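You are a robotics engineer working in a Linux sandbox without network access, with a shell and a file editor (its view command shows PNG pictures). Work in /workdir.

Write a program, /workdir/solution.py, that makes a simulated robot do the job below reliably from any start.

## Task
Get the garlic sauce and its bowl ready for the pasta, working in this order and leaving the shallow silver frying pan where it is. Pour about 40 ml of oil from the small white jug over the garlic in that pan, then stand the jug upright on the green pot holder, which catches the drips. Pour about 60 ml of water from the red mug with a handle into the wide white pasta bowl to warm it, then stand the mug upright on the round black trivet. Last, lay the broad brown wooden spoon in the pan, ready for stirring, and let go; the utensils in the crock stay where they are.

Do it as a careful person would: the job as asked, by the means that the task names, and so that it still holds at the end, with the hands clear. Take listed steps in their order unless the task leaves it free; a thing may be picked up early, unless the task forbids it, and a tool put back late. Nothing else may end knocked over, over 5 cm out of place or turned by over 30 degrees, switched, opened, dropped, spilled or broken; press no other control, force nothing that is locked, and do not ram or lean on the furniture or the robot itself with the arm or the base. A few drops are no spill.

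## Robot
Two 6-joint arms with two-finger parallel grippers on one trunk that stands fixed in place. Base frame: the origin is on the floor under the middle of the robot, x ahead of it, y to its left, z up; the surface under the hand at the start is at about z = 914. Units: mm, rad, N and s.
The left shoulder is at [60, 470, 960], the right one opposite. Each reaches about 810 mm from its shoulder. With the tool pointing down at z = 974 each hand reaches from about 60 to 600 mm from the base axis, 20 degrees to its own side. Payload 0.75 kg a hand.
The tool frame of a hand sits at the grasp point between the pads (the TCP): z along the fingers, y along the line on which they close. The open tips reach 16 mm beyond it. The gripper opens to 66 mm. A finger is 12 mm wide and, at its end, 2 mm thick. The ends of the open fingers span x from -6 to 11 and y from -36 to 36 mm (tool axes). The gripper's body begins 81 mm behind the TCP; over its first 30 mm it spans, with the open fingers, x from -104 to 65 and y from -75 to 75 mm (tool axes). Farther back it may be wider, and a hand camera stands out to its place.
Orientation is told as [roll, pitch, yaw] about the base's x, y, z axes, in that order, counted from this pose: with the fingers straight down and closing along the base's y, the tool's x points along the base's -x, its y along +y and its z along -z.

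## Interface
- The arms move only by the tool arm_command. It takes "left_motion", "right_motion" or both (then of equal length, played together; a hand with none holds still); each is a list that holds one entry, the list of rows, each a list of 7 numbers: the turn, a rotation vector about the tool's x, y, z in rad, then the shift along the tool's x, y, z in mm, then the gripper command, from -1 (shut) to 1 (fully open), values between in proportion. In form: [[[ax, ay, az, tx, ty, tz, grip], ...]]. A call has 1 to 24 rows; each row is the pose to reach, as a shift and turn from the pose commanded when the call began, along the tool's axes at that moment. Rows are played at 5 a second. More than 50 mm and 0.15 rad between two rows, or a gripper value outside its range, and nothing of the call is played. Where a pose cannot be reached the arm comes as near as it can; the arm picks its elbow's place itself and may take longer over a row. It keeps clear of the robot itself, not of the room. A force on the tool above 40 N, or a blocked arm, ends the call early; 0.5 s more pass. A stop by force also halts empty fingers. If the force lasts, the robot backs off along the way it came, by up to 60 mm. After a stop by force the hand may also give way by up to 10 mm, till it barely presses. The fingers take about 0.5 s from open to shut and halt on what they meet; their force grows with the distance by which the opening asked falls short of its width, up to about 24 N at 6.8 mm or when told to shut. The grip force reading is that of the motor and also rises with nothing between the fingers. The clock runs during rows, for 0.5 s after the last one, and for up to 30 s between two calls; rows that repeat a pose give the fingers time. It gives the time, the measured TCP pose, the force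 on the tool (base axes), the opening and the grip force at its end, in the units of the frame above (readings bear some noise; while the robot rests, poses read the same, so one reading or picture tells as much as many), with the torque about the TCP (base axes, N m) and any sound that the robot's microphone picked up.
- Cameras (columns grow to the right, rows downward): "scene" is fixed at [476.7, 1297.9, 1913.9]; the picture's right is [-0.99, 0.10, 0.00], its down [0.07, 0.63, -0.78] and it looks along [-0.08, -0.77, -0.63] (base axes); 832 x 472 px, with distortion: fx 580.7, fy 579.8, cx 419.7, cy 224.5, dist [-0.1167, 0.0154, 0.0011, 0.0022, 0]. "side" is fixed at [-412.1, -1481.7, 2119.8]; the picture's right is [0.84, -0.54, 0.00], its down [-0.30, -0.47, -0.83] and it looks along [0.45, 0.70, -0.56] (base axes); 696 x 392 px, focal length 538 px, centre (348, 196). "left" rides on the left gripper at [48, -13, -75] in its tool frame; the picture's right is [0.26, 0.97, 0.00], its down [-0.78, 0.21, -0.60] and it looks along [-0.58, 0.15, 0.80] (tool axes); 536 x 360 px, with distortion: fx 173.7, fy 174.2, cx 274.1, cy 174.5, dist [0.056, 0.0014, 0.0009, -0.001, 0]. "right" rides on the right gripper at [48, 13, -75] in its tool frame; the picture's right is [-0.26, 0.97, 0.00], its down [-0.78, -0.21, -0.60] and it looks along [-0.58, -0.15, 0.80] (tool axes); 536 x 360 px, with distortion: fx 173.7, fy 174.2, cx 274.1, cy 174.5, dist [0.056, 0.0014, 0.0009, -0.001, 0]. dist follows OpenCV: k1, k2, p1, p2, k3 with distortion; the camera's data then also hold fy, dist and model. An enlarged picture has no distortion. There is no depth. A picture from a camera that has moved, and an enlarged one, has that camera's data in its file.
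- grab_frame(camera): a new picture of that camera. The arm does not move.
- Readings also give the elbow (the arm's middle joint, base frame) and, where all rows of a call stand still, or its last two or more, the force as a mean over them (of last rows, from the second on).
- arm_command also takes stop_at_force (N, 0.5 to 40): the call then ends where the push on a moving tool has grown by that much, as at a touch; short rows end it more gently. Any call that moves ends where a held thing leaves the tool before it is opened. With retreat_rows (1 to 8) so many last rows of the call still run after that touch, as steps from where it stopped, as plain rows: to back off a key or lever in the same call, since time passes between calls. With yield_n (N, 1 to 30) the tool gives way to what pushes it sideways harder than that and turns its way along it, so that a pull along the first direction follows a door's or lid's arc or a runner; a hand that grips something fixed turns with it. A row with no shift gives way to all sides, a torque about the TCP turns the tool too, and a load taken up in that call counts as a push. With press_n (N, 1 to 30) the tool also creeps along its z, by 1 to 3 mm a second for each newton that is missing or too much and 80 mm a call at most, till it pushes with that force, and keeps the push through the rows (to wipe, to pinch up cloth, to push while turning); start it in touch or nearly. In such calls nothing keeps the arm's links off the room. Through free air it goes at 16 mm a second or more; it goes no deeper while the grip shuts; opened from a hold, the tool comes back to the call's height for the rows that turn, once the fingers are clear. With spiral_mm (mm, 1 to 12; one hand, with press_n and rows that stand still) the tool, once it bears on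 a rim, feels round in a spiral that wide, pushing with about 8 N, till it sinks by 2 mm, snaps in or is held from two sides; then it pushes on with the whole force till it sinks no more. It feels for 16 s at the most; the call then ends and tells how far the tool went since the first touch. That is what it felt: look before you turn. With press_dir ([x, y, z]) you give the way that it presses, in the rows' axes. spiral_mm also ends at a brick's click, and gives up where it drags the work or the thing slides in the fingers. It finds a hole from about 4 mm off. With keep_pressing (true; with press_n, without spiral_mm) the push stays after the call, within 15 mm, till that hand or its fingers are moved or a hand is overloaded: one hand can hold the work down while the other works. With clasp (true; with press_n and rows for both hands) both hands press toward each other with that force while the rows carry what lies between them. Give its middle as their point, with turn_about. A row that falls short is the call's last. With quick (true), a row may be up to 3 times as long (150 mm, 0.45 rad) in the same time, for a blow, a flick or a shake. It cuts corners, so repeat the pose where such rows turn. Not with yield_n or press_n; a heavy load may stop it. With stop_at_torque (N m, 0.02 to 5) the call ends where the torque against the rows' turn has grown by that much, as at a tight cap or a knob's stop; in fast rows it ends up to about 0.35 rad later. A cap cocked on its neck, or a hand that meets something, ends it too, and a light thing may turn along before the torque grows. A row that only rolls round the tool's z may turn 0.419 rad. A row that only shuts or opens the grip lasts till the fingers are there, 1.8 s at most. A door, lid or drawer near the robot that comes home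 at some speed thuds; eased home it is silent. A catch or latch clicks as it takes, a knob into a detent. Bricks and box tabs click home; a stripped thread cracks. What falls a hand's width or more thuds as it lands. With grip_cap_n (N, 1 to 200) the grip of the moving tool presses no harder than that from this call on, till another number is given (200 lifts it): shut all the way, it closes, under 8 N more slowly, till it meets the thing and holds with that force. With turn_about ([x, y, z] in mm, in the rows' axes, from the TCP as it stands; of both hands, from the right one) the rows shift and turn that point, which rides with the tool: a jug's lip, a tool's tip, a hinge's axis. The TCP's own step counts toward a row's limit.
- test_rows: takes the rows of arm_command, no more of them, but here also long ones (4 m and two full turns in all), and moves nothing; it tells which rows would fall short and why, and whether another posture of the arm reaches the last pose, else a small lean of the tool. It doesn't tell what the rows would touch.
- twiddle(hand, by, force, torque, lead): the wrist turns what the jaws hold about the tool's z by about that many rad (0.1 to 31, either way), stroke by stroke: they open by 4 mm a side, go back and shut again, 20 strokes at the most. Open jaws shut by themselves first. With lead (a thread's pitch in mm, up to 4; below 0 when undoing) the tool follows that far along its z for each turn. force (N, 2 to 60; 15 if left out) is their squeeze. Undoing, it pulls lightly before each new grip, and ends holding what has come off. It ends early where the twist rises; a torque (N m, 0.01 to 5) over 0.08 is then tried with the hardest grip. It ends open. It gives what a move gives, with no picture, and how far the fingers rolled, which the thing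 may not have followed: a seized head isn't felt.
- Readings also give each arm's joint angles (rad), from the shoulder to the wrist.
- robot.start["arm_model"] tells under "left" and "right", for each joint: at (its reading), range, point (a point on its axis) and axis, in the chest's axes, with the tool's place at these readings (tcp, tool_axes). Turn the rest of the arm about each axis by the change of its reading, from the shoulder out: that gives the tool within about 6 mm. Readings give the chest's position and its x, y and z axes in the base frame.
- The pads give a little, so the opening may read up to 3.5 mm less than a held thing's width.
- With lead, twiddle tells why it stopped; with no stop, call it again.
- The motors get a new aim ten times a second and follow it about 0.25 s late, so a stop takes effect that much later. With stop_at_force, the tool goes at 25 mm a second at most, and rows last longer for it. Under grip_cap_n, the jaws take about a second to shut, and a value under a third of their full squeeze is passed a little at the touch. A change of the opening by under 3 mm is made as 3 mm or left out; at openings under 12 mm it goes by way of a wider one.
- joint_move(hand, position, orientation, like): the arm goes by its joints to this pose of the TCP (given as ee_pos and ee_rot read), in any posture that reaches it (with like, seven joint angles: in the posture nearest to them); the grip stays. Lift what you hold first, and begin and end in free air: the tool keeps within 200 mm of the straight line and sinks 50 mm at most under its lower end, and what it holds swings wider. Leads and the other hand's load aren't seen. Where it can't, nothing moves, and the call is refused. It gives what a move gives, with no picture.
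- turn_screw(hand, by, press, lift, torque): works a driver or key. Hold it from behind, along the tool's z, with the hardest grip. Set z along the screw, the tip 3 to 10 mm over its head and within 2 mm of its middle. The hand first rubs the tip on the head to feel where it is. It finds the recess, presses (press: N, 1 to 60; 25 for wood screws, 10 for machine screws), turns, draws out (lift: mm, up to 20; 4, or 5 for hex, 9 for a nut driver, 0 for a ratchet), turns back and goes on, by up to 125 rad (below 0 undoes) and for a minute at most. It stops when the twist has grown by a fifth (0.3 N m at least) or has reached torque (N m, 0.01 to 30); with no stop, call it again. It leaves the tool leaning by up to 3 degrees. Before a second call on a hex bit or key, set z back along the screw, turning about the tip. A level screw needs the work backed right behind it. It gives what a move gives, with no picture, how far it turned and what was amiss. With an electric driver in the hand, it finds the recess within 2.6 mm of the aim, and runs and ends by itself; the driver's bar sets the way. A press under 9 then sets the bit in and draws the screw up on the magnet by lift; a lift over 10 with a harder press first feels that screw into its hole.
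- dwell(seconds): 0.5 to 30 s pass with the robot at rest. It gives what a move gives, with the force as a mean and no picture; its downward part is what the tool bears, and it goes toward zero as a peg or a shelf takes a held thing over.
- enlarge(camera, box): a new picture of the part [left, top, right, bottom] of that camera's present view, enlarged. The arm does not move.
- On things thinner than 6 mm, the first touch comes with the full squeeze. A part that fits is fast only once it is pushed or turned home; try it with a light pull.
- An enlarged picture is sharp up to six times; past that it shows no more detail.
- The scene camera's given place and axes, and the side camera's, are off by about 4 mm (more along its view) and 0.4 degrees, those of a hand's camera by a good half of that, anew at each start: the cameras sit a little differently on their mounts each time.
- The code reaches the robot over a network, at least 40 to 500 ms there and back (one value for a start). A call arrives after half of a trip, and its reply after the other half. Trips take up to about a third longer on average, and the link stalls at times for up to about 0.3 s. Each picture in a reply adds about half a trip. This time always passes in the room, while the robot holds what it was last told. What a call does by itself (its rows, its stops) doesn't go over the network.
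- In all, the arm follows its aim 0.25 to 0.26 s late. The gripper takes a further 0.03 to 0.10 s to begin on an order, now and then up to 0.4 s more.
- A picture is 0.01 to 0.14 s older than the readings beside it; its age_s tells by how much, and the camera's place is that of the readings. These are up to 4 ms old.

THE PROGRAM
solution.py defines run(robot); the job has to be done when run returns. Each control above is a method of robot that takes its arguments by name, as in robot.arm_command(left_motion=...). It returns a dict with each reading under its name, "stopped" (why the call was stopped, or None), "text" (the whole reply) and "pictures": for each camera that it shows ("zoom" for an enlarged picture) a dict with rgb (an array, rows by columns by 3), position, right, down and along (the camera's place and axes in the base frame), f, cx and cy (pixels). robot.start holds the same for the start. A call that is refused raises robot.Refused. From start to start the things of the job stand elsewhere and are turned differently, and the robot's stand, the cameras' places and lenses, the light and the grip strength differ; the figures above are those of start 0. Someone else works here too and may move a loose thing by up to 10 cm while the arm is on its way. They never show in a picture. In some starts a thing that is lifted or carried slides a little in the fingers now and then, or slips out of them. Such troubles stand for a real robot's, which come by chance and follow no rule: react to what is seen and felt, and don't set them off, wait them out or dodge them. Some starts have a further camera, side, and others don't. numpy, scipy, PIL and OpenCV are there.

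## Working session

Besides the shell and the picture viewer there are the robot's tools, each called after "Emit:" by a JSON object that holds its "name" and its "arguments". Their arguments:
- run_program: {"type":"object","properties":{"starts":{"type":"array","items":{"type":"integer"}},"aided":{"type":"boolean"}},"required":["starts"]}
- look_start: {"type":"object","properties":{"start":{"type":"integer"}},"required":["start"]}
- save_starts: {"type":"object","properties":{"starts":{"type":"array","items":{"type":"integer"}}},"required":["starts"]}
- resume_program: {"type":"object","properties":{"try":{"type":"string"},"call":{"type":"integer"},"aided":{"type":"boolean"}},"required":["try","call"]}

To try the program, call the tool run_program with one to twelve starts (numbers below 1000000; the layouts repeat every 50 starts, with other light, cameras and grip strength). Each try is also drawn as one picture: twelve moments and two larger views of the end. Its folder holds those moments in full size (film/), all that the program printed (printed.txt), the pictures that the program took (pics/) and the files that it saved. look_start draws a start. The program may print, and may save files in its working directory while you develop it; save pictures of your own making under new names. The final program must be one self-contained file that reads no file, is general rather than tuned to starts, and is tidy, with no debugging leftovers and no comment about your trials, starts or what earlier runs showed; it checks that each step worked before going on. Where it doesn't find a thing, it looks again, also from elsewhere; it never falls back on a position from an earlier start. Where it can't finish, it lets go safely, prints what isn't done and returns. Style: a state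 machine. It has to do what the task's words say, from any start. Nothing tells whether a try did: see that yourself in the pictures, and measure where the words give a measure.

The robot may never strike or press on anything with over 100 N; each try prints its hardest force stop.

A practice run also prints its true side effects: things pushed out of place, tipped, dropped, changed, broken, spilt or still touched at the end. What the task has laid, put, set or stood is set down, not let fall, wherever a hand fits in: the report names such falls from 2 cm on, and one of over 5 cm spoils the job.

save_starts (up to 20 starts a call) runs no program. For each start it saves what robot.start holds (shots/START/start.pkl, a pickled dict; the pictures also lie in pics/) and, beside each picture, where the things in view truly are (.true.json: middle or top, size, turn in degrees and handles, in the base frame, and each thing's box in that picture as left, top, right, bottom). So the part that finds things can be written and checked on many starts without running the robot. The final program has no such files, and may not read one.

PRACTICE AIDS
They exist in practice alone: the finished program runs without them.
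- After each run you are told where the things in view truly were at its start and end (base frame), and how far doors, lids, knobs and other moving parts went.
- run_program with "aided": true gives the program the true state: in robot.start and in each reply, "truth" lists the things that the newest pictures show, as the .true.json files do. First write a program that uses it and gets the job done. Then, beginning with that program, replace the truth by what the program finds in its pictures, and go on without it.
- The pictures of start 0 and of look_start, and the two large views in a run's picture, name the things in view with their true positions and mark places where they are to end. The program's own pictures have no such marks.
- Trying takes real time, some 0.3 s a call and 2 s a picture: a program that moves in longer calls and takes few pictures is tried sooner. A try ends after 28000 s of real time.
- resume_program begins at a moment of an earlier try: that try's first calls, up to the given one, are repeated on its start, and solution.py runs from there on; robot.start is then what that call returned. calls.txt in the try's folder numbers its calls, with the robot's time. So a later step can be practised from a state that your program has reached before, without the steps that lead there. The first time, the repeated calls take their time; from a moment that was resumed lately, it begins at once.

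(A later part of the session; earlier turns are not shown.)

Emit:
{"name": "run_program", "arguments": {"starts": [114,115,100,101,117,119]}}

```text
start 114: the program ran to its end; ended at 405 s after 291 calls; force stops 0; side effects: none; picture: runs/055_start114/film.png
truly, at the start (base frame, mm): milk jug middle [400.0, 132.0, 964.0], turned -90.0 degrees; frying pan middle [429.0, -192.0, 978.0], turned -118.0 degrees; pot holder middle [410.0, 330.0, 920.0], turned -90.0 degrees; mug middle [584.0, 159.0, 961.0], turned 7.0 degrees; pasta bowl middle [427.0, 592.0, 936.0], turned -162.0 degrees; trivet middle [610.0, 330.0, 923.0], turned -90.0 degrees; wooden spoon middle [588.0, -494.0, 943.0], turned -90.0 degrees; burner grate middle [472.0, -538.0, 922.0], turned -90.0 degrees; front right burner knob middle [303.0, -519.0, 838.0], turned to 0.0 degrees (shut 0.0, open 165.0); back right burner knob middle [303.0, -619.0, 838.0], turned to 0.0 degrees (shut 0.0, open 165.0); oven knob middle [303.0, -317.0, 838.0], turned to 0.0 degrees (shut 0.0, open 265.0); back left burner knob middle [303.0, -15.0, 838.0], turned to 0.0 degrees (shut 0.0, open 165.0); stock pot lid middle [699.0, -538.0, 1094.0], turned 0.0 degrees; burner grate middle [472.0, -100.0, 922.0], turned -90.0 degrees; stock pot middle [699.0, -538.0, 1003.0], turned 0.0 degrees
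truly, at the end (base frame, mm): milk jug middle [417.0, 331.0, 974.0], turned -44.0 degrees; frying pan middle [429.0, -192.0, 978.0], turned -118.0 degrees; pot holder middle [411.0, 329.0, 920.0], turned -90.0 degrees; mug middle [641.0, 344.0, 979.0], turned 31.0 degrees; pasta bowl middle [427.0, 592.0, 936.0], turned -162.0 degrees; trivet middle [610.0, 330.0, 923.0], turned -90.0 degrees; wooden spoon middle [441.0, -39.0, 972.0], turned 119.0 degrees; front right burner knob middle [303.0, -519.0, 838.0], turned to 0.0 degrees (shut 0.0, open 165.0)
truly, parts that move: front right burner knob turns from 0 (shut) to 165 (open) degrees: 0 at the start, 0 to 0 on the way, 0 at the end; back right burner knob turns from 0 (shut) to 165 (open) degrees: 0 at the start, 0 to 0 on the way, 0 at the end; oven knob turns from 0 (shut) to 265 (open) degrees: 0 at the start, 0 to 0 on the way, 0 at the end; back left burner knob turns from 0 (shut) to 165 (open) degrees: 0 at the start, 0 to 0 on the way, 0 at the end; hood light knob turns from 0 (shut) to 90 (open) degrees: 90 at the start, 90 to 90 on the way, 90 at the end; front left burner knob turns from 0 (shut) to 165 (open) degrees: 0 at the start, 0 to 0 on the way, 0 at the end
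TAKE: the right arm stopped in row 8 (right hand): the held thing left the tool; the commanded pose is now the measured one

start 115: the program ran to its end; ended at 402 s after 250 calls; force stops 0; side effects: none; picture: runs/055_start115/film.png
truly, at the start (base frame, mm): milk jug middle [379.0, 173.0, 964.0], turned -173.0 degrees; frying pan middle [429.0, -192.0, 978.0], turned -118.0 degrees; pot holder middle [410.0, 330.0, 920.0], turned -90.0 degrees; mug middle [522.0, 154.0, 961.0], turned 165.0 degrees; pasta bowl middle [419.0, 638.0, 936.0], turned 168.0 degrees; trivet middle [610.0, 330.0, 923.0], turned -90.0 degrees; wooden spoon middle [588.0, -494.0, 943.0], turned -90.0 degrees; burner grate middle [472.0, -538.0, 922.0], turned -90.0 degrees; front right burner knob middle [303.0, -519.0, 838.0], turned to 0.0 degrees (shut 0.0, open 165.0); back right burner knob middle [303.0, -619.0, 838.0], turned to 0.0 degrees (shut 0.0, open 165.0); oven knob middle [303.0, -317.0, 838.0], turned to 0.0 degrees (shut 0.0, open 265.0); stock pot lid middle [699.0, -538.0, 1094.0], turned 0.0 degrees; back left burner knob middle [303.0, -15.0, 838.0], turned to 0.0 degrees (shut 0.0, open 165.0); stock pot middle [699.0, -538.0, 1003.0], turned 0.0 degrees
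truly, at the end (base frame, mm): milk jug middle [411.0, 314.0, 975.0], turned -46.0 degrees; frying pan middle [429.0, -192.0, 978.0], turned -118.0 degrees; pot holder middle [412.0, 329.0, 920.0], turned -90.0 degrees; mug middle [574.0, 332.0, 979.0], turned 180.0 degrees; pasta bowl middle [419.0, 638.0, 936.0], turned 168.0 degrees; trivet middle [610.0, 330.0, 923.0], turned -90.0 degrees; wooden spoon middle [513.0, -160.0, 971.0], turned -60.0 degrees
truly, parts that move: front right burner knob turns from 0 (shut) to 165 (open) degrees: 0 at the start, 0 to 0 on the way, 0 at the end; back right burner knob turns from 0 (shut) to 165 (open) degrees: 0 at the start, 0 to 0 on the way, 0 at the end; oven knob turns from 0 (shut) to 265 (open) degrees: 0 at the start, 0 to 0 on the way, 0 at the end; back left burner knob turns from 0 (shut) to 165 (open) degrees: 0 at the start, 0 to 0 on the way, 0 at the end; front left burner knob turns from 0 (shut) to 165 (open) degrees: 0 at the start, 0 to 0 on the way, 0 at the end; second drawer slides from 0 (shut) to 575 (open) mm: 0 at the start, 0 to 0 on the way, 0 at the end

start 100: the program ran to its end; ended at 420 s after 242 calls; force stops 0; side effects: none; picture: runs/055_start100/film.png
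truly, at the start (base frame, mm): milk jug middle [311.0, 117.0, 964.0], turned -176.0 degrees; frying pan middle [379.0, -242.0, 978.0], turned -118.0 degrees; pot holder middle [335.0, 278.0, 920.0], turned -86.0 degrees; mug middle [509.0, 79.0, 961.0], turned -1.0 degrees; pasta bowl middle [392.0, 549.0, 936.0], turned 175.0 degrees; trivet middle [548.0, 265.0, 923.0], turned 88.0 degrees; wooden spoon middle [538.0, -544.0, 943.0], turned -90.0 degrees; burner grate middle [422.0, -588.0, 922.0], turned -90.0 degrees; front right burner knob middle [253.0, -569.0, 838.0], turned to 0.0 degrees (shut 0.0, open 165.0); oven knob middle [253.0, -367.0, 838.0], turned to 0.0 degrees (shut 0.0, open 265.0); stock pot lid middle [649.0, -588.0, 1094.0], turned 0.0 degrees; back right burner knob middle [253.0, -669.0, 838.0], turned to 0.0 degrees (shut 0.0, open 165.0); stock pot middle [649.0, -588.0, 1003.0], turned 0.0 degrees; burner grate middle [422.0, -150.0, 922.0], turned -90.0 degrees; spoon rest middle [661.0, -398.0, 930.0], turned -1.0 degrees; burner grate middle [646.0, -588.0, 922.0], turned 90.0 degrees
truly, at the end (base frame, mm): milk jug middle [338.0, 262.0, 975.0], turned -60.0 degrees; frying pan middle [379.0, -242.0, 978.0], turned -118.0 degrees; pot holder middle [336.0, 277.0, 920.0], turned -86.0 degrees; mug middle [570.0, 257.0, 979.0], turned -29.0 degrees; pasta bowl middle [392.0, 549.0, 936.0], turned 175.0 degrees; trivet middle [548.0, 265.0, 923.0], turned 88.0 degrees; wooden spoon middle [465.0, -213.0, 972.0], turned -58.0 degrees; front right burner knob middle [253.0, -569.0, 838.0], turned to 0.0 degrees (shut 0.0, open 165.0); burner grate middle [424.0, -589.0, 922.0], turned -91.0 degrees
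truly, parts that move: front right burner knob turns from 0 (shut) to 165 (open) degrees: 0 at the start, 0 to 0 on the way, 0 at the end; oven knob turns from 0 (shut) to 265 (open) degrees: 0 at the start, 0 to 0 on the way, 0 at the end; back right burner knob turns from 0 (shut) to 165 (open) degrees: 0 at the start, 0 to 0 on the way, 0 at the end; back left burner knob turns from 0 (shut) to 165 (open) degrees: 0 at the start, 0 to 0 on the way, 0 at the end; front left burner knob turns from 0 (shut) to 165 (open) degrees: 0 at the start, 0 to 0 on the way, 0 at the end

start 101: the program ran to its end; ended at 639 s after 293 calls; force stops 0; side effects: wooden spoon was dropped, not set down; wooden spoon was let fall 17 cm into its place; picture: runs/055_start101/film.png
truly, at the start (base frame, mm): milk jug middle [332.0, 148.0, 964.0], turned -6.0 degrees; frying pan middle [379.0, -192.0, 978.0], turned -118.0 degrees; pot holder middle [360.0, 330.0, 920.0], turned -90.0 degrees; mug middle [479.0, 153.0, 961.0], turned 156.0 degrees; pasta bowl middle [360.0, 678.0, 936.0], turned -31.0 degrees; trivet middle [560.0, 330.0, 923.0], turned -90.0 degrees; wooden spoon middle [538.0, -494.0, 943.0], turned -90.0 degrees; burner grate middle [422.0, -538.0, 922.0], turned -90.0 degrees; front right burner knob middle [253.0, -519.0, 838.0], turned to 0.0 degrees (shut 0.0, open 165.0); back right burner knob middle [253.0, -619.0, 838.0], turned to 0.0 degrees (shut 0.0, open 165.0); oven knob middle [253.0, -317.0, 838.0], turned to 0.0 degrees (shut 0.0, open 265.0); stock pot lid middle [649.0, -538.0, 1094.0], turned 0.0 degrees; stock pot middle [649.0, -538.0, 1003.0], turned 0.0 degrees; back left burner knob middle [253.0, -15.0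, 838.0], turned to 0.0 degrees (shut 0.0, open 165.0); burner grate middle [422.0, -100.0, 922.0], turned -90.0 degrees; burner grate middle [646.0, -538.0, 922.0], turned 90.0 degrees
truly, at the end (base frame, mm): milk jug middle [349.0, 314.0, 975.0], turned -59.0 degrees; frying pan middle [379.0, -192.0, 978.0], turned -118.0 degrees; pot holder middle [361.0, 329.0, 920.0], turned -90.0 degrees; mug middle [540.0, 348.0, 979.0], turned 121.0 degrees; pasta bowl middle [360.0, 678.0, 936.0], turned -31.0 degrees; trivet middle [560.0, 330.0, 923.0], turned -90.0 degrees; wooden spoon middle [423.0, -394.0, 929.0], turned -61.0 degrees; back right burner knob middle [253.0, -619.0, 838.0], turned to 0.0 degrees (shut 0.0, open 165.0); front right burner knob middle [253.0, -519.0, 838.0], turned to 0.0 degrees (shut 0.0, open 165.0); burner grate middle [423.0, -540.0, 922.0], turned -91.0 degrees
truly, parts that move: front right burner knob turns from 0 (shut) to 165 (open) degrees: 0 at the start, 0 to 0 on the way, 0 at the end; back right burner knob turns from 0 (shut) to 165 (open) degrees: 0 at the start, 0 to 0 on the way, 0 at the end; oven knob turns from 0 (shut) to 265 (open) degrees: 0 at the start, 0 to 0 on the way, 0 at the end; back left burner knob turns from 0 (shut) to 165 (open) degrees: 0 at the start, 0 to 0 on the way, 0 at the end; front left burner knob turns from 0 (shut) to 165 (open) degrees: 0 at the start, 0 to 0 on the way, 0 at the end; top drawer slides from 0 (shut) to 575 (open) mm: 0 at the start, 0 to 0 on the way, 0 at the end; second drawer slides from 0 (shut) to 575 (open) mm: 0 at the start, 0 to 0 on the way, 0 at the end
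CARRY: the right arm stopped in row 22 (right hand): the held thing left the tool; the commanded pose is now the measured one
PLAN: no way was found for the spoon
PLAN: no way was found for the spoon
PLAN: no way was found for the spoon
PLAN: no way was found for the spoon
PLAN: no way was found for the spoon
PLAN: no way was found for the spoon
PLAN: no way was found for the spoon
PLAN: no way was found for the spoon
PLAN: no way was found for the spoon
Not done: the spoon is not known to rest on the pan.

start 117: the program ran to its end; ended at 422 s after 320 calls; force stops 0; side effects: none; picture: runs/055_start117/film.png
truly, at the start (base frame, mm): milk jug middle [318.0, 163.0, 964.0], turned -153.0 degrees; frying pan middle [379.0, -192.0, 978.0], turned -118.0 degrees; pot holder middle [360.0, 330.0, 920.0], turned -90.0 degrees; mug middle [467.0, 156.0, 961.0], turned -2.0 degrees; pasta bowl middle [349.0, 568.0, 936.0], turned -100.0 degrees; trivet middle [560.0, 330.0, 923.0], turned -90.0 degrees; wooden spoon middle [538.0, -494.0, 943.0], turned -90.0 degrees; burner grate middle [422.0, -538.0, 922.0], turned -90.0 degrees; front right burner knob middle [253.0, -519.0, 838.0], turned to 0.0 degrees (shut 0.0, open 165.0); back right burner knob middle [253.0, -619.0, 838.0], turned to 0.0 degrees (shut 0.0, open 165.0); oven knob middle [253.0, -317.0, 838.0], turned to 0.0 degrees (shut 0.0, open 265.0); stock pot lid middle [649.0, -538.0, 1094.0], turned 0.0 degrees; stock pot middle [649.0, -538.0, 1003.0], turned 0.0 degrees; back left burner knob middle [253.0, -15.0, 838.0], turned to 0.0 degrees (shut 0.0, open 165.0); burner grate middle [422.0, -100.0, 922.0], turned -90.0 degrees; burner grate middle [646.0,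 -538.0, 922.0], turned 90.0 degrees
truly, at the end (base frame, mm): milk jug middle [359.0, 308.0, 975.0], turned -59.0 degrees; frying pan middle [379.0, -192.0, 978.0], turned -118.0 degrees; pot holder middle [360.0, 330.0, 920.0], turned -90.0 degrees; mug middle [570.0, 304.0, 979.0], turned -60.0 degrees; pasta bowl middle [349.0, 568.0, 936.0], turned -100.0 degrees; trivet middle [560.0, 330.0, 923.0], turned -90.0 degrees; wooden spoon middle [442.0, -162.0, 970.0], turned -75.0 degrees; front right burner knob middle [253.0, -519.0, 838.0], turned to 0.0 degrees (shut 0.0, open 165.0)
truly, parts that move: front right burner knob turns from 0 (shut) to 165 (open) degrees: 0 at the start, 0 to 0 on the way, 0 at the end; back right burner knob turns from 0 (shut) to 165 (open) degrees: 0 at the start, 0 to 0 on the way, 0 at the end; oven knob turns from 0 (shut) to 265 (open) degrees: 0 at the start, 0 to 0 on the way, 0 at the end; back left burner knob turns from 0 (shut) to 165 (open) degrees: 0 at the start, 0 to 0 on the way, 0 at the end; hood light knob turns from 0 (shut) to 90 (open) degrees: 90 at the start, 90 to 90 on the way, 90 at the end; front left burner knob turns from 0 (shut) to 165 (open) degrees: 0 at the start, 0 to 0 on the way, 0 at the end; second drawer slides from 0 (shut) to 575 (open) mm: 0 at the start, 0 to 0 on the way, 0 at the end

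start 119: the program ran to its end; ended at 487 s after 249 calls; force stops 0; side effects: none; picture: runs/055_start119/film.png
truly, at the start (base frame, mm): milk jug middle [387.0, 164.0, 964.0], turned -155.0 degrees; frying pan middle [429.0, -192.0, 978.0], turned -118.0 degrees; pot holder middle [410.0, 330.0, 920.0], turned -90.0 degrees; mug middle [579.0, 152.0, 961.0], turned -28.0 degrees; pasta bowl middle [434.0, 582.0, 936.0], turned -1.0 degrees; trivet middle [610.0, 330.0, 923.0], turned -90.0 degrees; wooden spoon middle [588.0, -494.0, 943.0], turned -90.0 degrees; burner grate middle [472.0, -538.0, 922.0], turned -90.0 degrees; front right burner knob middle [303.0, -519.0, 838.0], turned to 0.0 degrees (shut 0.0, open 165.0); back right burner knob middle [303.0, -619.0, 838.0], turned to 0.0 degrees (shut 0.0, open 165.0); oven knob middle [303.0, -317.0, 838.0], turned to 0.0 degrees (shut 0.0, open 265.0); back left burner knob middle [303.0, -15.0, 838.0], turned to 0.0 degrees (shut 0.0, open 165.0); stock pot lid middle [699.0, -538.0, 1094.0], turned 0.0 degrees; burner grate middle [472.0, -100.0, 922.0], turned -90.0 degrees; stock pot middle [699.0, -538.0, 1003.0], turned 0.0 degrees
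truly, at the end (base frame, mm): milk jug middle [412.0, 318.0, 975.0], turned -59.0 degrees; frying pan middle [429.0, -192.0, 978.0], turned -118.0 degrees; pot holder middle [410.0, 330.0, 920.0], turned -90.0 degrees; mug middle [630.0, 327.0, 979.0], turned 0.0 degrees; pasta bowl middle [434.0, 582.0, 936.0], turned -1.0 degrees; trivet middle [610.0, 330.0, 923.0], turned -90.0 degrees; wooden spoon middle [517.0, -160.0, 971.0], turned -60.0 degrees; back right burner knob middle [303.0, -619.0, 838.0], turned to 0.0 degrees (shut 0.0, open 165.0); front right burner knob middle [303.0, -519.0, 838.0], turned to 0.0 degrees (shut 0.0, open 165.0)
truly, parts that move: front right burner knob turns from 0 (shut) to 165 (open) degrees: 0 at the start, 0 to 0 on the way, 0 at the end; back right burner knob turns from 0 (shut) to 165 (open) degrees: 0 at the start, 0 to 0 on the way, 0 at the end; oven knob turns from 0 (shut) to 265 (open) degrees: 0 at the start, 0 to 0 on the way, 0 at the end; back left burner knob turns from 0 (shut) to 165 (open) degrees: 0 at the start, 0 to 0 on the way, 0 at the end; hood light knob turns from 0 (shut) to 90 (open) degrees: 90 at the start, 90 to 90 on the way, 90 at the end; front left burner knob turns from 0 (shut) to 165 (open) degrees: 0 at the start, 0 to 0 on the way, 0 at the end
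```

```bash
cd /workdir; ls; wc -l src/*; cat src/a_geometry.py src/b_pictures.py src/c_shapes.py
```

```text
dev
pics
runs
shots
solution.py
src
src_029
src_038
src_040
src_045
src_050
start0
viz
   177 src/a_geometry.py
   210 src/b_pictures.py
   217 src/c_shapes.py
   180 src/d_search.py
   247 src/e_arm.py
   310 src/f_plan.py
   124 src/g_kitchen.py
   269 src/h_cook.py
   289 src/i_program.py
  2023 total
"""Oil over the garlic, water into the pasta bowl, wooden spoon into the pan.

Lengths are in mm, angles in rad, volumes in ml. A pose is a 4 x 4 matrix in the base frame.
"""
from collections import Counter, namedtuple
from contextlib import suppress
from copy import copy
from dataclasses import dataclass
from enum import Enum, auto
from functools import cache, cached_property
from itertools import groupby, product

import cv2
import numpy as np
from scipy.interpolate import CubicSpline, PchipInterpolator
from scipy.optimize import least_squares
from scipy.spatial.transform import Rotation

COUNTER, PLATE = 914.0, 833.0    # heights of the worktop and of the plate between the arms
X, Y, Z = np.eye(3)
inv = np.linalg.inv
norm = np.linalg.norm


class Trouble(Exception):
    """A step did not work and has to be done again."""


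# ---------------------------------------------------------------- geometry

def rot(vector):
    vector = np.asarray(vector, float)
    return Rotation.from_rotvec(vector.reshape(-1, 3)).as_matrix().reshape(vector.shape + (3,))


def rotvec(matrix):
    return Rotation.from_matrix(matrix).as_rotvec()


def pose(rotation=np.eye(3), position=(0, 0, 0)):
    rotation, position = np.asarray(rotation), np.asarray(position)
    result = np.zeros(np.broadcast_shapes(rotation.shape[:-2], position.shape[:-1]) + (4, 4))
    result[..., :3, :3], result[..., :3, 3], result[..., 3, 3] = rotation, position, 1
    return result


def spin(axis, angle):
    return rot(np.multiply.outer(angle, axis))


def apply(frame, points):
    return np.asarray(points, float) @ np.swapaxes(frame[..., :3, :3], -1, -2) + (
        frame[..., None, :3, 3] if frame.ndim > 2 else frame[:3, 3])


def shifted(frame, step):
    return pose(frame[..., :3, :3], frame[..., :3, 3] + step)


def turned(frame, vector, pivot):
    rotation = rot(vector)
    return pose(rotation @ frame[:3, :3], pivot + rotation @ (frame[:3, 3] - pivot))


def difference(a, b):
    """The turn and the shift, in base axes, that lead from pose a to pose b."""
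    return np.r_[rotvec(b[:3, :3] @ a[:3, :3].T), b[:3, 3] - a[:3, 3]]


def nudged(frame, twist):
    return pose(rot(twist[:3]) @ frame[:3, :3], frame[:3, 3] + twist[3:])


def between(a, b, mm, rad):
    """Evenly spaced poses after a, up to b."""
    twist = difference(a, b)
    count = int(max(norm(twist[:3]) / rad, norm(twist[3:]) / mm)) + 1
    steps = np.outer(np.arange(1, count + 1) / count, twist)
    return pose(rot(steps[:, :3]) @ a[:3, :3], a[:3, 3] + steps[:, 3:])


def unit(vectors):
    return vectors / (norm(vectors, axis=-1, keepdims=True) + 1e-12)


def wrap(angle):
    return (angle + np.pi) % (2 * np.pi) - np.pi


def bearing(vector):
    return np.arctan2(vector[..., 1], vector[..., 0])


def polar(radius, angle, height=0.0):
    return np.stack(np.broadcast_arrays(radius * np.cos(angle), radius * np.sin(angle), height), -1)


def ramp(value, zero, one):
    return np.clip((value - zero) / (one - zero), 0, 1)


def around(count):
    return np.linspace(-np.pi, np.pi, count, endpoint=False)


def apart(a, b):
    """The level distance between two poses."""
    return norm((a - b)[..., :2, 3], axis=-1)


def tilt_of(frame):
    return np.arccos(np.clip(frame[2, 2], -1, 1))


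def upright(frame, height=None):
    return pose(spin(Z, bearing(frame[:3, 0])), frame[:3, 3] if height is None else [*frame[:2, 3], height])


# ---------------------------------------------------------------- kinematics

SHOULDER = {"left": np.array([60.0, 470.0, 960.0]), "right": np.array([60.0, -470.0, 960.0])}
MIRROR = {"left": -1, "right": 1}
UPPER_ARM, FOREARM, HAND_LENGTH, ELBOW_BEND = 305.9, 300.0, 199.7, 0.196
JOINT_MIN = np.array([-3.054, -1.815, 0.035, -3.054, -1.8326, -3.054])
JOINT_MAX = np.array([3.054, 1.2217, 3.107, 3.054, 2.145, 3.054])
LONGEST_LEVER = 462    # beyond it the shoulder can hold a vessel, but not raise it
DOWN = np.diag([-1.0, 1.0, -1.0])


def inverse_kinematics(side, tools, offsets):
    """The joint readings for each tool pose, elbow up and wrist bent forward, and how many rad they have to spare."""
    reach = tools[..., :3, 3] - HAND_LENGTH * tools[..., :3, 2] - SHOULDER[side]
    distance = norm(reach, axis=-1)
    cosine = (distance ** 2 - UPPER_ARM ** 2 - FOREARM ** 2) / (2 * UPPER_ARM * FOREARM)
    elbow, waist, mirror = np.arccos(np.clip(cosine, -1, 1)), bearing(reach), MIRROR[side]
    lift = np.arccos(reach[..., 2] / distance) - np.arctan2(FOREARM * np.sin(elbow), UPPER_ARM + FOREARM * np.cos(elbow))
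    wrist = np.swapaxes(spin(Z, waist) @ spin(Y, lift + elbow), -1, -2) @ tools[..., :3, :3]
    bend = np.arccos(np.clip(wrist[..., 2, 2], -1, 1))
    joints = np.stack([mirror * waist, lift - ELBOW_BEND, elbow + ELBOW_BEND, mirror * bearing(wrist[..., :2, 2]), bend,
                       mirror * np.arctan2(wrist[..., 2, 1], -wrist[..., 2, 0])], -1) - offsets
    slack = np.minimum(joints - JOINT_MIN, JOINT_MAX - joints).min(-1)
    stretch = np.where(cosine < 1, elbow - offsets[2], 1 - cosine)
    return joints, np.minimum(slack, np.minimum(stretch - 0.1, bend - 0.1))


def forward_kinematics(side, joints):
    """The tool pose, and the places of shoulder, elbow and wrist."""
    q, mirror = np.moveaxis(joints, -1, 0), MIRROR[side]
    waist = spin(Z, mirror * q[0])
    forearm = waist @ spin(Y, q[1] + q[2])
    hand = forearm @ spin(Z, mirror * q[3]) @ spin(Y, q[4]) @ spin(Z, mirror * q[5])
    elbow = SHOULDER[side] + UPPER_ARM * (waist @ spin(Y, q[1] + ELBOW_BEND))[..., 2]
    wrist = elbow + FOREARM * forearm[..., 2]
    return pose(hand, wrist + HAND_LENGTH * hand[..., 2]), np.stack(np.broadcast_arrays(SHOULDER[side], elbow, wrist), -2)


def lever(side, joints):
    """How far from the shoulder the weight of the arm and its load acts."""
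    tool, links = forward_kinematics(side, joints)
    middle = 0.3 * links[..., 1, :] + 0.5 * links[..., 2, :] + 0.2 * tool[..., :3, 3]
    return norm((middle - SHOULDER[side])[..., :2], axis=-1)


# Sections of a finger, with a margin: z, half its width, and the distances of its inner and outer face from the pad.
FINGER = np.array([(-72, 28, 7, 34), (-56, 26, 5.5, 34), (-44, 27.5, 5, 34), (-36, 23.5, 4.5, 25), (16, 9.5, -0.5, 9)])


def behind_fingers(points, eye, gap):
    """Which points the fingers cover for the hand's camera; all in tool axes."""
    depths = np.arange(-72, 16.1, 2)
    width, inner, outer = (np.interp(depths, FINGER[:, 0], sizes) for sizes in FINGER.T[1:])
    rays = (points - eye)[..., None, :]
    share = (depths - eye[2]) / np.maximum(rays[..., 2], 1e-3)
    x, y = abs(eye[0] + share * rays[..., 0]), abs(eye[1] + share * rays[..., 1]) - gap / 2
    return ((share < 1.05) & (x < width) & (y > inner) & (y < outer)).any(-1)


# ---------------------------------------------------------------- pictures

ANY, RED = 0, 1    # kinds of edge: any change of colour, or red on the inner side
Outline = namedtuple("Outline", "points tangents outward kinds")
Fit = namedtuple("Fit", "pose support")


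def joined(outlines):
    return Outline(*(np.concatenate(parts) for parts in zip(*outlines)))


def outline_of(points, tangents, outward, kind=ANY, keep=None):
    parts = (points, unit(tangents), np.broadcast_to(outward, points.shape), np.full(len(points), kind))
    return Outline(*(part if keep is None else part[keep] for part in parts))


def moved(outline, frame):
    rotation = frame[:3, :3].T
    return Outline(apply(frame, outline.points), outline.tangents @ rotation, outline.outward @ rotation, outline.kinds)


class Picture:
    """A picture with its camera model.

    `hidden` tells which points the robot's own body covers, and `closer` takes an enlarged picture around some points.
    """
    DIRECTIONS = 16

    def __init__(self, data):
        self.rgb = np.asarray(data["rgb"], np.uint8)
        self.size = np.array(self.rgb.shape[1::-1])
        self.focal = np.array([data["f"], data.get("fy") or data["f"]], float)
        self.centre = np.array([data["cx"], data["cy"]], float)
        self.distortion = np.array(data["dist"] if data.get("dist") is not None else np.zeros(5), float)
        self.pose = pose(np.column_stack([data["right"], data["down"], data["along"]]), data["position"])
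        self.hidden = lambda points: np.zeros(points.shape[:-1], bool)
        self.closer, self._edge_maps = None, {}

    @property
    def eye(self):
        return self.pose[:3, 3]

    def project(self, points):
        local = (points - self.eye) @ self.pose[:3, :3]
        x, y = np.moveaxis(np.clip(local[..., :2] / np.maximum(local[..., 2:], 1.0), -2, 2), -1, 0)
        k1, k2, p1, p2, k3 = self.distortion
        square = x * x + y * y
        gain = 1 + square * (k1 + square * (k2 + square * k3))
        return self.centre + self.focal * np.stack([x * gain + 2 * p1 * x * y + p2 * (square + 2 * x * x),
                                                    y * gain + 2 * p2 * x * y + p1 * (square + 2 * y * y)], -1)

    def shows(self, points):
        pixels = self.project(points)
        return ((pixels > 3) & (pixels < self.size - 4)).all(-1) & ~self.hidden(points)

    def cover(self, clouds):
        """Hide all that lies behind the hull of one of these clouds of points."""
        mask = np.zeros(self.size[::-1], np.uint8)
        for cloud in clouds:
            cv2.fillConvexPoly(mask, cv2.convexHull(self.project(cloud).astype(np.int32)), 1)
        self.hidden = lambda points: self.lookup(mask, self.project(points)) > 0

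    def lookup(self, image, pixels):
        index = np.clip(np.round(pixels).astype(int), 0, self.size - 1)
        return image[index[..., 1], index[..., 0]]

    def sample(self, image, pixels):
        pixels = pixels.astype(np.float32)
        return cv2.remap(image, pixels[..., 0], pixels[..., 1], cv2.INTER_LINEAR, borderMode=cv2.BORDER_REPLICATE)

    @cached_property
    def colour(self):
        """Log brightness, redness and yellowness: their steps hardly depend on the light."""
        logs = np.log(cv2.GaussianBlur(self.rgb.astype(np.float32), (0, 0), 0.8 if self.distortion.any() else 1.2) + 12)
        return np.dstack([logs.mean(2), 2.5 * (logs[..., 0] - logs[..., 1]), 2.5 * (logs[..., 1] - logs[..., 2])])

    def edge_map(self, slack):
        """Strength (0 to 1) of the edges within `slack` pixels, by kind and direction."""
        if not self._edge_maps:
            across, down = (cv2.Sobel(self.colour, cv2.CV_32F, k, 1 - k) / 8 for k in (1, 0))
            half = self.DIRECTIONS // 2
            slopes = [across * np.float32(np.cos(a)) + down * np.float32(np.sin(a)) for a in around(self.DIRECTIONS)[:half]]
            sizes = [cv2.sqrt(cv2.transform(s * s, np.ones((1, 3), np.float32))) for s in slopes]
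            plain = [(sizes[k] - 2 * sizes[k - half // 2]) / (sizes[k] + 0.03) for k in range(half)]
            red = [(sign * slopes[k][..., 1] - 2 * abs(slopes[k - half // 2][..., 1])) / (abs(slopes[k][..., 1]) + 0.1)
                   for sign in (-1, 1) for k in range(half)]
            self._edge_maps[0] = (255 * np.clip(plain + plain + red, 0, 1)).astype(np.uint8)
        if slack not in self._edge_maps:
            kernel = cv2.getStructuringElement(cv2.MORPH_ELLIPSE, (slack // 2 * 2 + 1,) * 2)
            self._edge_maps[slack] = np.array([cv2.GaussianBlur(cv2.dilate(layer, kernel), (0, 0), slack / 2)
                                               for layer in self._edge_maps[0]])
        return self._edge_maps[slack]

    def normals(self, outline):
        """Where an outline lies in the picture, and its outward normals there."""
        pixels = self.project(outline.points)
        along = unit(self.project(outline.points + 0.3 * outline.tangents) - pixels)
        normals = along[:, ::-1] * [1, -1]
        outward = self.project(outline.points + 0.3 * outline.outward) - pixels
        return pixels, normals * np.where((normals * outward).sum(1) < 0, -1, 1)[:, None]

    def edge_strength(self, pixels, normals, kinds, slack):
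        direction = np.round((bearing(normals) + np.pi) / (2 * np.pi) * self.DIRECTIONS).astype(int) % self.DIRECTIONS
        index = np.clip(np.round(pixels).astype(int), 0, self.size - 1)
        return self.edge_map(slack)[kinds * self.DIRECTIONS + direction, index[..., 1], index[..., 0]] / 255

    def nearest_edges(self, pixels, normals, kinds, span):
        """The offset along each normal to the best edge within `span` pixels, and its weight."""
        offsets = np.arange(-span - 0.5, span + 0.6, 0.5)
        slopes = 2 * np.gradient(self.sample(self.colour, pixels[:, None] + normals[:, None] * offsets[:, None]), axis=1)
        strength = np.where(kinds[:, None] == RED, np.maximum(-slopes[..., 1], 0) / 2, norm(slopes, axis=2))
        rows = np.arange(len(pixels))
        best = np.clip((strength * np.exp(-0.7 * (offsets / span) ** 2)).argmax(1), 1, len(offsets) - 2)
        before, peak, after = (strength[rows, best + k] for k in (-1, 0, 1))
        refinement = np.clip((before - after) / (2 * (before - 2 * peak + after) - 1e-9), -1, 1)
        return offsets[best] + refinement / 2, np.minimum(peak / 0.04, 1) * (peak >= np.maximum(before, after))


def visible_outline(picture, shape, frame):
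    outline = moved(shape.outline(apply(inv(frame), picture.eye)), frame)
    shown = picture.shows(outline.points)
    return Outline(*(part[shown] for part in outline))


def linearised(picture, shape, frame, modes):
    """A shape's edges in a picture, and how they move with each mode: a turn about its middle, with a shift."""
    outline = visible_outline(picture, shape, frame)
    if len(outline.points) < 20:
        return None
    pixels, normals = picture.normals(outline)
    motions = [np.cross(mode[:3], outline.points - apply(frame, shape.middle)) + mode[3:] for mode in modes]
    slopes = np.stack([(picture.project(outline.points + 1e-3 * m) - pixels) / 1e-3 for m in motions], -1)
    return pixels, normals, outline.kinds, slopes


def fit_shape(picture, shape, guess, modes):
    """Lay a shape's outline onto a picture. Each row of `modes` is a way in which the guess may be off, at a usual size."""
    amounts, random = np.zeros(len(modes)), np.random.default_rng(0)

    def placed():
        twist = amounts @ modes
        return shifted(turned(guess, twist[:3], apply(guess, shape.middle)), twist[3:])

    for slack in (16, 8, 4, 2):
        edges = linearised(picture, shape, placed(), modes)
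        if edges is None:
            return Fit(guess, 0.0)
        pixels, normals, kinds, slopes = edges
        leverage = norm(slopes, axis=1).mean(0)
        if slack > 2 and leverage.max() < slack * (1.5 if slack > 8 else 1):
< truncated lines 352-366 >
..., 0 * amounts
        for _ in range(6):
            trust = weights / (1 + ((offsets - slopes @ step) / (0.35 * span)) ** 2) ** 2
            step = np.linalg.solve((slopes.T * trust) @ slopes + 4 * np.eye(len(modes)), (slopes.T * trust) @ offsets - 4 * amounts)
        amounts = amounts + step
    return Fit(placed(), picture.edge_strength(pixels + normals * (slopes @ step)[:, None], normals, kinds, 1).mean())


def straight_lines(picture):
    """The straight edges in a picture: the rays to their ends, in camera axes, and their lengths."""
    grid = np.stack(np.meshgrid(*(np.arange(0, n, 0.5) for n in picture.size)), -1)

    def rays(pixels):
        return np.insert((pixels - picture.centre) / picture.focal, 2, 1, axis=-1)

    grey = (255 * (picture.rgb.mean(2) / 255) ** 0.6).astype(np.uint8)
    straightened = picture.sample(grey, picture.project(apply(picture.pose, 2000 * rays(grid))))
    found = cv2.createLineSegmentDetector(cv2.LSD_REFINE_STD, 0.6, 0.7, 1.0).detect(straightened)[0]
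    ends = np.zeros((0, 2, 2)) if found is None else found.reshape(-1, 2, 2) / 2
    lengths = norm(ends[:, 0] - ends[:, 1], axis=1)
    keep = (lengths > 10) & picture.shows(apply(picture.pose, 2000 * rays(ends.mean(1))))
    return unit(rays(ends[keep])), lengths[keep]


def line_errors(lines, orientations):
    """For each camera orientation, the angle by which each line misses the nearest of the room's three directions."""
    normals, middles = (unit(v) @ np.swapaxes(orientations, -1, -2) for v in (np.cross(lines[:, 0], lines[:, 1]), lines.sum(1)))
    errors = normals / np.sqrt(np.maximum(1 - middles ** 2, 0.04))
    return np.take_along_axis(errors, abs(errors).argmin(-1)[..., None], -1)[..., 0]


def line_spread(lengths):
    return np.hypot(0.006, 1.2 / lengths ** 1.5)


def fixed_camera_turn(picture):
    """The small turn that makes the room's edges run along its three directions."""
    lines, lengths = straight_lines(picture)

    def residuals(scaled):
        misses = 2 * line_errors(lines, rot(0.007 * scaled) @ picture.pose[:3, :3]) / line_spread(lengths)
        return np.r_[0.7 * misses / np.sqrt(1 + misses ** 2 / 2), scaled]

    return 0.007 * least_squares(residuals, np.zeros(3)).x


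# ---------------------------------------------------------------- shapes

def tube(line, eye, half_width, half_depth):
    """Both sides of a thin bar along a line, as seen from the eye; its width lies along y."""
    tangents = np.gradient(line, axis=0)
    side = unit(np.cross(tangents, line - eye))
    reach = np.hypot(half_width * side[:, 1], half_depth * norm(side[:, ::2], axis=1))[:, None]
    return np.vstack([line + reach * side, line - reach * side]), np.vstack([tangents] * 2), np.vstack([side, -side])


class Vessel:
    """A round vessel. Its origin is the middle of its foot, and its handle points along x.

    `looks` rates its colours from 0 to 1, `wet` the step in colour from its liquid up to its wall.
    `marks` are the heights on the wall at which the liquid's edge is read. A pinch that leans along the rim by more
    than `most_lean` is too loose for pouring.
    """
    yaws, stands_out, opening, gaps, least_support = np.zeros(1), False, 33, (2.5, 12), 0.3

    def __init__(self, name, profile, wall, floor, spout, handle, section, most_lean, marks, kind, wet, looks):
        heights, radii = np.transpose(profile)
        self.name, self.wall, self.floor, self.spout, self.section, self.kind = name, wall, floor, spout, section, kind
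        self.height, self.reach, self.profile = heights[-1], radii.max(), PchipInterpolator(heights, radii)
        self.middle, self.most_lean, self.marks, self.wet, self.looks = 0.6 * self.height * Z, most_lean, marks, wet, looks
        self.hull = np.vstack([polar(radius, around(8), height) for radius, height in ((45, 0), (80, 60), (50, self.height))])
        bend = PchipInterpolator(np.linspace(0, 1, len(handle)), handle)(np.linspace(0, 1, 30))
        self.handle = np.insert(bend, 1, 0, axis=1)
        rings = [polar(self.profile(height) - 6, around(10), height) for height in (6, 35, 65, self.height - 6)]
        self.skin = np.vstack(rings + [self.handle[8:24:5]])

    @cached_property
    def plain(self):
        """The same vessel without handle and spout: it looks alike however it is turned."""
        plain = copy(self)
        plain.handle, plain.spout = [], 0.0
        return plain

    def radius(self, height, angle):
        height = np.clip(height, 0, self.height)
        flare = np.clip((height - self.height + 21) / 21, 0, 1) ** 1.5
        return self.profile(height) + self.spout * flare * np.exp(-(wrap(angle - np.pi) / 0.345) ** 2)

    def rim(self, angle):
        return polar(self.radius(self.height, angle) - self.wall / 2, angle, self.height - self.wall / 2)

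    def patch(self, eye):
        heights = np.repeat([25, 40, 55, 70], 5)
        return polar(self.profile(heights), bearing(eye) + np.tile(np.linspace(-0.8, 0.8, 5), 4), heights)

    def inner_wall(self, height, angle):
        return polar(self.radius(height, angle) - self.wall, angle, height)

    def open_to(self, points, eye):
        """Which points of the inner wall the eye sees through the mouth."""
        flat = points.reshape(-1, 3)
        facing = (unit(flat * [1, 1, 0]) * unit(flat - eye)).sum(1) > 0.1
        return (facing & ~(self.depth_inside(flat, eye)[:, 2:] < self.wall + 1).any(1)).reshape(points.shape[:-1])

    @cached_property
    def cells(self):
        """The middles of the 2 mm cubes that make up the inside."""
        axes = np.arange(-39, 40, 2.0), np.arange(-39, 40, 2.0), np.arange(self.floor + 1, self.height, 2.0)
        cells = np.stack(np.meshgrid(*axes), -1).reshape(-1, 3)
        return cells[norm(cells[:, :2], axis=1) < self.radius(cells[:, 2], bearing(cells)) - self.wall]

    def volumes(self, up, levels):
        """The volumes under these levels when this direction, in the vessel's axes, points up."""
        heights = np.sort(self.cells @ up)
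        return 0.008 * np.searchsorted(heights, np.add.outer(levels, np.linspace(-0.95, 0.95, 20))).mean(-1)

    def capacity(self, lip, tilt):
        """What stays inside at this tilt toward the lip: all that lies under the lowest crest on the way out."""
        up = polar(-np.sin(tilt), lip, np.cos(tilt))
        wall = self.inner_wall(np.linspace(0.6, 0.99, 40)[:, None] * self.height, around(120))
        return self.volumes(up, (wall @ up).max(0).min())

    def tilt_for(self, lip, volume, height):
        """The tilt toward the lip at which so much liquid reaches this height on the wall."""
        tilts = np.linspace(0, 1.5, 31)
        volumes = [self.volumes(up, self.inner_wall(height, lip) @ up) for up in polar(-np.sin(tilts), lip, np.cos(tilts))]
        return np.interp(-volume, -np.array(volumes), tilts)

    def depth_inside(self, points, eye):
        """How deep the lines of sight from these points to the eye run inside the vessel's outer skin."""
        way = points[:, None] + unit(eye - points)[:, None] * np.linspace(2, 100, 34)[:, None]
        depth = self.radius(way[..., 2], bearing(way)) - norm(way[..., :2], axis=-1)
        return np.where((way[..., 2] > 0) & (way[..., 2] < self.height - self.wall / 2), depth, np.nan)

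    def outline(self, eye):
        facing, distance = bearing(eye), norm(eye[:2])
        sides = []
        heights = np.linspace(4, self.height - 5, 400)
        radii = self.profile(heights)
        cosine = (radii - self.profile(heights, 1) * (heights - eye[2])) / distance
        for sign in (1, -1):
            angles = facing + sign * np.arccos(np.clip(cosine, -1, 1))
            line = polar(radii, angles, heights)
            tangents, round_there = np.gradient(line, axis=0), self.radius(heights, angles) < radii + 0.3
            spaced = np.diff(np.cumsum(norm(tangents, axis=1)) // 3.3, prepend=-1) > 0
            sides.append(outline_of(line, tangents, polar(1, angles), self.kind, (abs(cosine) < 1) & round_there & spaced))
        angles = facing + np.linspace(-1.3, 1.3, 24)
        sides.append(outline_of(polar(self.profile(1.5), angles, 1.5), polar(1, angles + np.pi / 2), polar(1, angles), self.kind))
        if len(self.handle):
            sides.append(outline_of(*tube(self.handle, eye, *self.section), self.kind))
        body = joined(sides)
        clear = ~(self.depth_inside(body.points, eye) > 0.7).any(1)
        angles = around(96)
        line, tangents = self.rim(angles), self.rim(angles + 0.01) - self.rim(angles - 0.01)
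        side = unit(np.cross(tangents, eye - line))
        nearness = (polar(1, angles) * unit(eye - line)).sum(1)
        outer = outline_of(line + side * self.wall / 2, tangents, side, self.kind, nearness < 0.1)
        if self.kind == RED:
            inner = outline_of(polar(self.reach - 1.35, angles, self.height - 1.25), tangents, -side, RED)
        else:
            inner = outline_of(line - side * self.wall / 2, tangents, -side, ANY, nearness > -0.05)
        return joined([Outline(*(part[clear] for part in body)), outer, inner])


class Dish:
    """A round, flat thing whose origin lies on the counter; things rest on it at the height `floor`.

    `looks` rates the colours of its patch (radius, height) from 0 to 1. A stream may be aimed `aims` off its middle,
    and the lip is held `lead` beyond the aim, since a thin stream runs back under it.
    """
    yaws, stands_out = np.zeros(1), True

    def __init__(self, name, radius, height, patch, floor, looks, aims=(), lead=0):
        self.name, self.reach, self.height, self.floor, self.looks = name, radius, height, floor, looks
        self.middle, self.aims, self.lead = height * Z, aims, lead
        self.plain, self.spots = self, polar(patch[0] * np.sqrt(np.linspace(0.02, 1, 30)), 2.4 * np.arange(30), patch[1])

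    def patch(self, eye):
        return self.spots

    def outline(self, eye):
        angles = around(90)
        return outline_of(polar(self.reach, angles, self.height), polar(1, angles + np.pi / 2), polar(1, angles))


class Mat(Dish):
    """A square mat with round corners."""
    yaws = around(12) / 4

    def outline(self, eye):
        sides = [(polar(1, angle), polar(1, angle + np.pi / 2)) for angle in around(4)]
        steps = np.linspace(-0.6, 0.6, 16)[:, None]
        return joined([outline_of(self.reach * (out + steps * along) + self.middle, along + 0 * steps, out) for out, along in sides])


class Utensil:
    """A flat utensil with rounded edges. Its origin is its middle, and its blade points along x.

    `hold` is the pose at which it is pinched: near to where it balances, with x along the two edges there.
    `looks` rates the colours of its blade from 0 to 1.
    """
    middle, blade, rounding, opening, gaps, least_support = np.zeros(3), 110 * X, 2.5, 66, (3, 64), 0.37

    def __init__(self, name, corners, hold, looks):
        self.name, self.hold, self.looks = name, hold, looks
        corners = np.insert(corners + corners[:1], 2, 0, axis=1)
        lengths = np.r_[0, np.cumsum(norm(np.diff(corners, axis=0), axis=1))]
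        curve, stations = CubicSpline(lengths, corners, bc_type="periodic"), np.arange(0, lengths[-1], 4)
        self.hull, self.tangents = curve(stations), unit(curve(stations, 1))
        self.outward = np.cross(self.tangents, Z)
        self.skin = np.vstack([self.grown(-7), apply(hold, list(product([0], (-31, 31), (-8, 8))))])    # with the fingertips

    def grown(self, width):
        return (self.hull + width * self.outward)[::6]

    def outline(self, eye):
        side = unit(np.cross(self.tangents, eye - self.hull))
        side *= np.sign((side * self.outward).sum(1))[:, None]
        return outline_of(self.hull + self.rounding * (side - self.outward), self.tangents, side)


class Fingertips:
    """The ends of the open fingers, in tool axes."""
    middle = np.zeros(3)

    @staticmethod
    def outline(eye):
        edges, steps = [], np.linspace(1.5, 8, 10)[:, None]
        for side in (1, -1):
            corner = np.array([9.3, 33 * side, 16])
            for along, outward in ((-X, -side * Y), (unit(side * Y - 0.23 * X), X)):
                edges.append(outline_of(corner + steps * along, along + 0 * steps, outward))
        return joined(edges)


JUG = Vessel("jug", [(0, 27.7), (4, 29.1), (12, 31.6), (22, 34.7), (32, 37.4), (42, 37.1), (54, 34.7), (66, 32.0),
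                     (78, 29.65), (88, 30.05), (100.2, 30.9)], wall=2.9, floor=4.0, spout=8.3,
             handle=[(34.3, 83.1), (38.5, 85.7), (46.1, 87.4), (55.3, 85.9), (63.7, 80.8), (69.5, 72.8), (71.2, 63.7),
                     (68.6, 54.6), (63.3, 45.6), (56.3, 37.5), (48.2, 31.2), (41, 28.9)], section=(6.7, 4.5),
             most_lean=0.3, marks=(55, 70, 84), kind=ANY, wet=lambda light, red, yellow: 0.5 + 0.5 * ramp(light - yellow / 2, 0, 0.1),
             looks=lambda light, red, yellow: ramp(light, -1.0, -0.5) * ramp(yellow, 0.15, -0.05) * ramp(abs(red + 0.12), 0.5, 0.25))
MUG = Vessel("mug", [(0, 36.3), (3, 37.6), (8, 37.8), (30, 38.3), (60, 38.9), (88, 39.4), (95.5, 39.8)],
             wall=3.4, floor=5.0, spout=0.0,
             handle=[(45, 77.5), (51.6, 80.5), (59.1, 78.5), (66.4, 71.8), (71.4, 59.5), (69.5, 46.5), (61.9, 34.6),
                     (52, 27.2), (42, 23.2)], section=(6.9, 4.5),
             most_lean=0.6, marks=(42, 52, 62), kind=RED, wet=lambda light, red, yellow: 0.3 + 0.7 * ramp(red, 0, 0.04),
             looks=lambda light, red, yellow: ramp(red, 0.8, 1.8))
SPOON = Utensil("spoon", [(-152.5, -0.5), (-145.4, -8.4), (-127, -11.3), (-85.6, -10.8), (-39.5, -9.8), (-2.7, -10.5), (13.3, -13.1),
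                          (27.1, -20.8), (48, -31.6), (75.7, -38.9), (103.2, -41.2), (128.5, -35.8), (145.3, -24.4), (151.7, -10.7),
                          (151.8, 7.9), (147, 23.8), (133.2, 30.5), (107.8, 28.6), (75.8, 21.8), (48.1, 16), (24.9, 12),
                          (-2.7, 10.7), (-48.7, 10.6), (-94.8, 11.1), (-131.6, 11.3), (-145.3, 8.5)],
                hold=pose(spin(Z, -0.08), (61, -8.5, 0)),
                looks=lambda light, red, yellow: ramp(red, 0.25, 0.55) * ramp(yellow, 0.45, 0.85) * ramp(light, -0.9, -0.5))
PAN = Dish("pan", radius=133, height=63, patch=(75, 26), floor=26, aims=(0, 25, 48, 68),
           looks=lambda light, red, yellow: (0.4 + 0.6 * ramp(yellow, 0.1, 0.6)) * ramp(red, -1.2, -0.7))
BOWL = Dish("bowl", radius=115.5, height=44, patch=(100, 38), floor=8, aims=(0, 20), lead=20,
            looks=lambda light, red, yellow: ramp(light, 0.0, 0.3) * ramp(yellow, 0.0, -0.25))
TRIVET = Dish("trivet", radius=90, height=14.5, patch=(80, 16), floor=18,
              looks=lambda light, red, yellow: (ramp(light, 0.0, -0.3) * ramp(light, -1.6, -1.2)
                                                * ramp(np.hypot(red, yellow + 0.1), 0.6, 0.3)))
HOLDER = Mat("pot holder", radius=92, height=6, patch=(75, 12), floor=12, looks=lambda light, red, yellow: ramp(red, -0.4, -0.9))
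```

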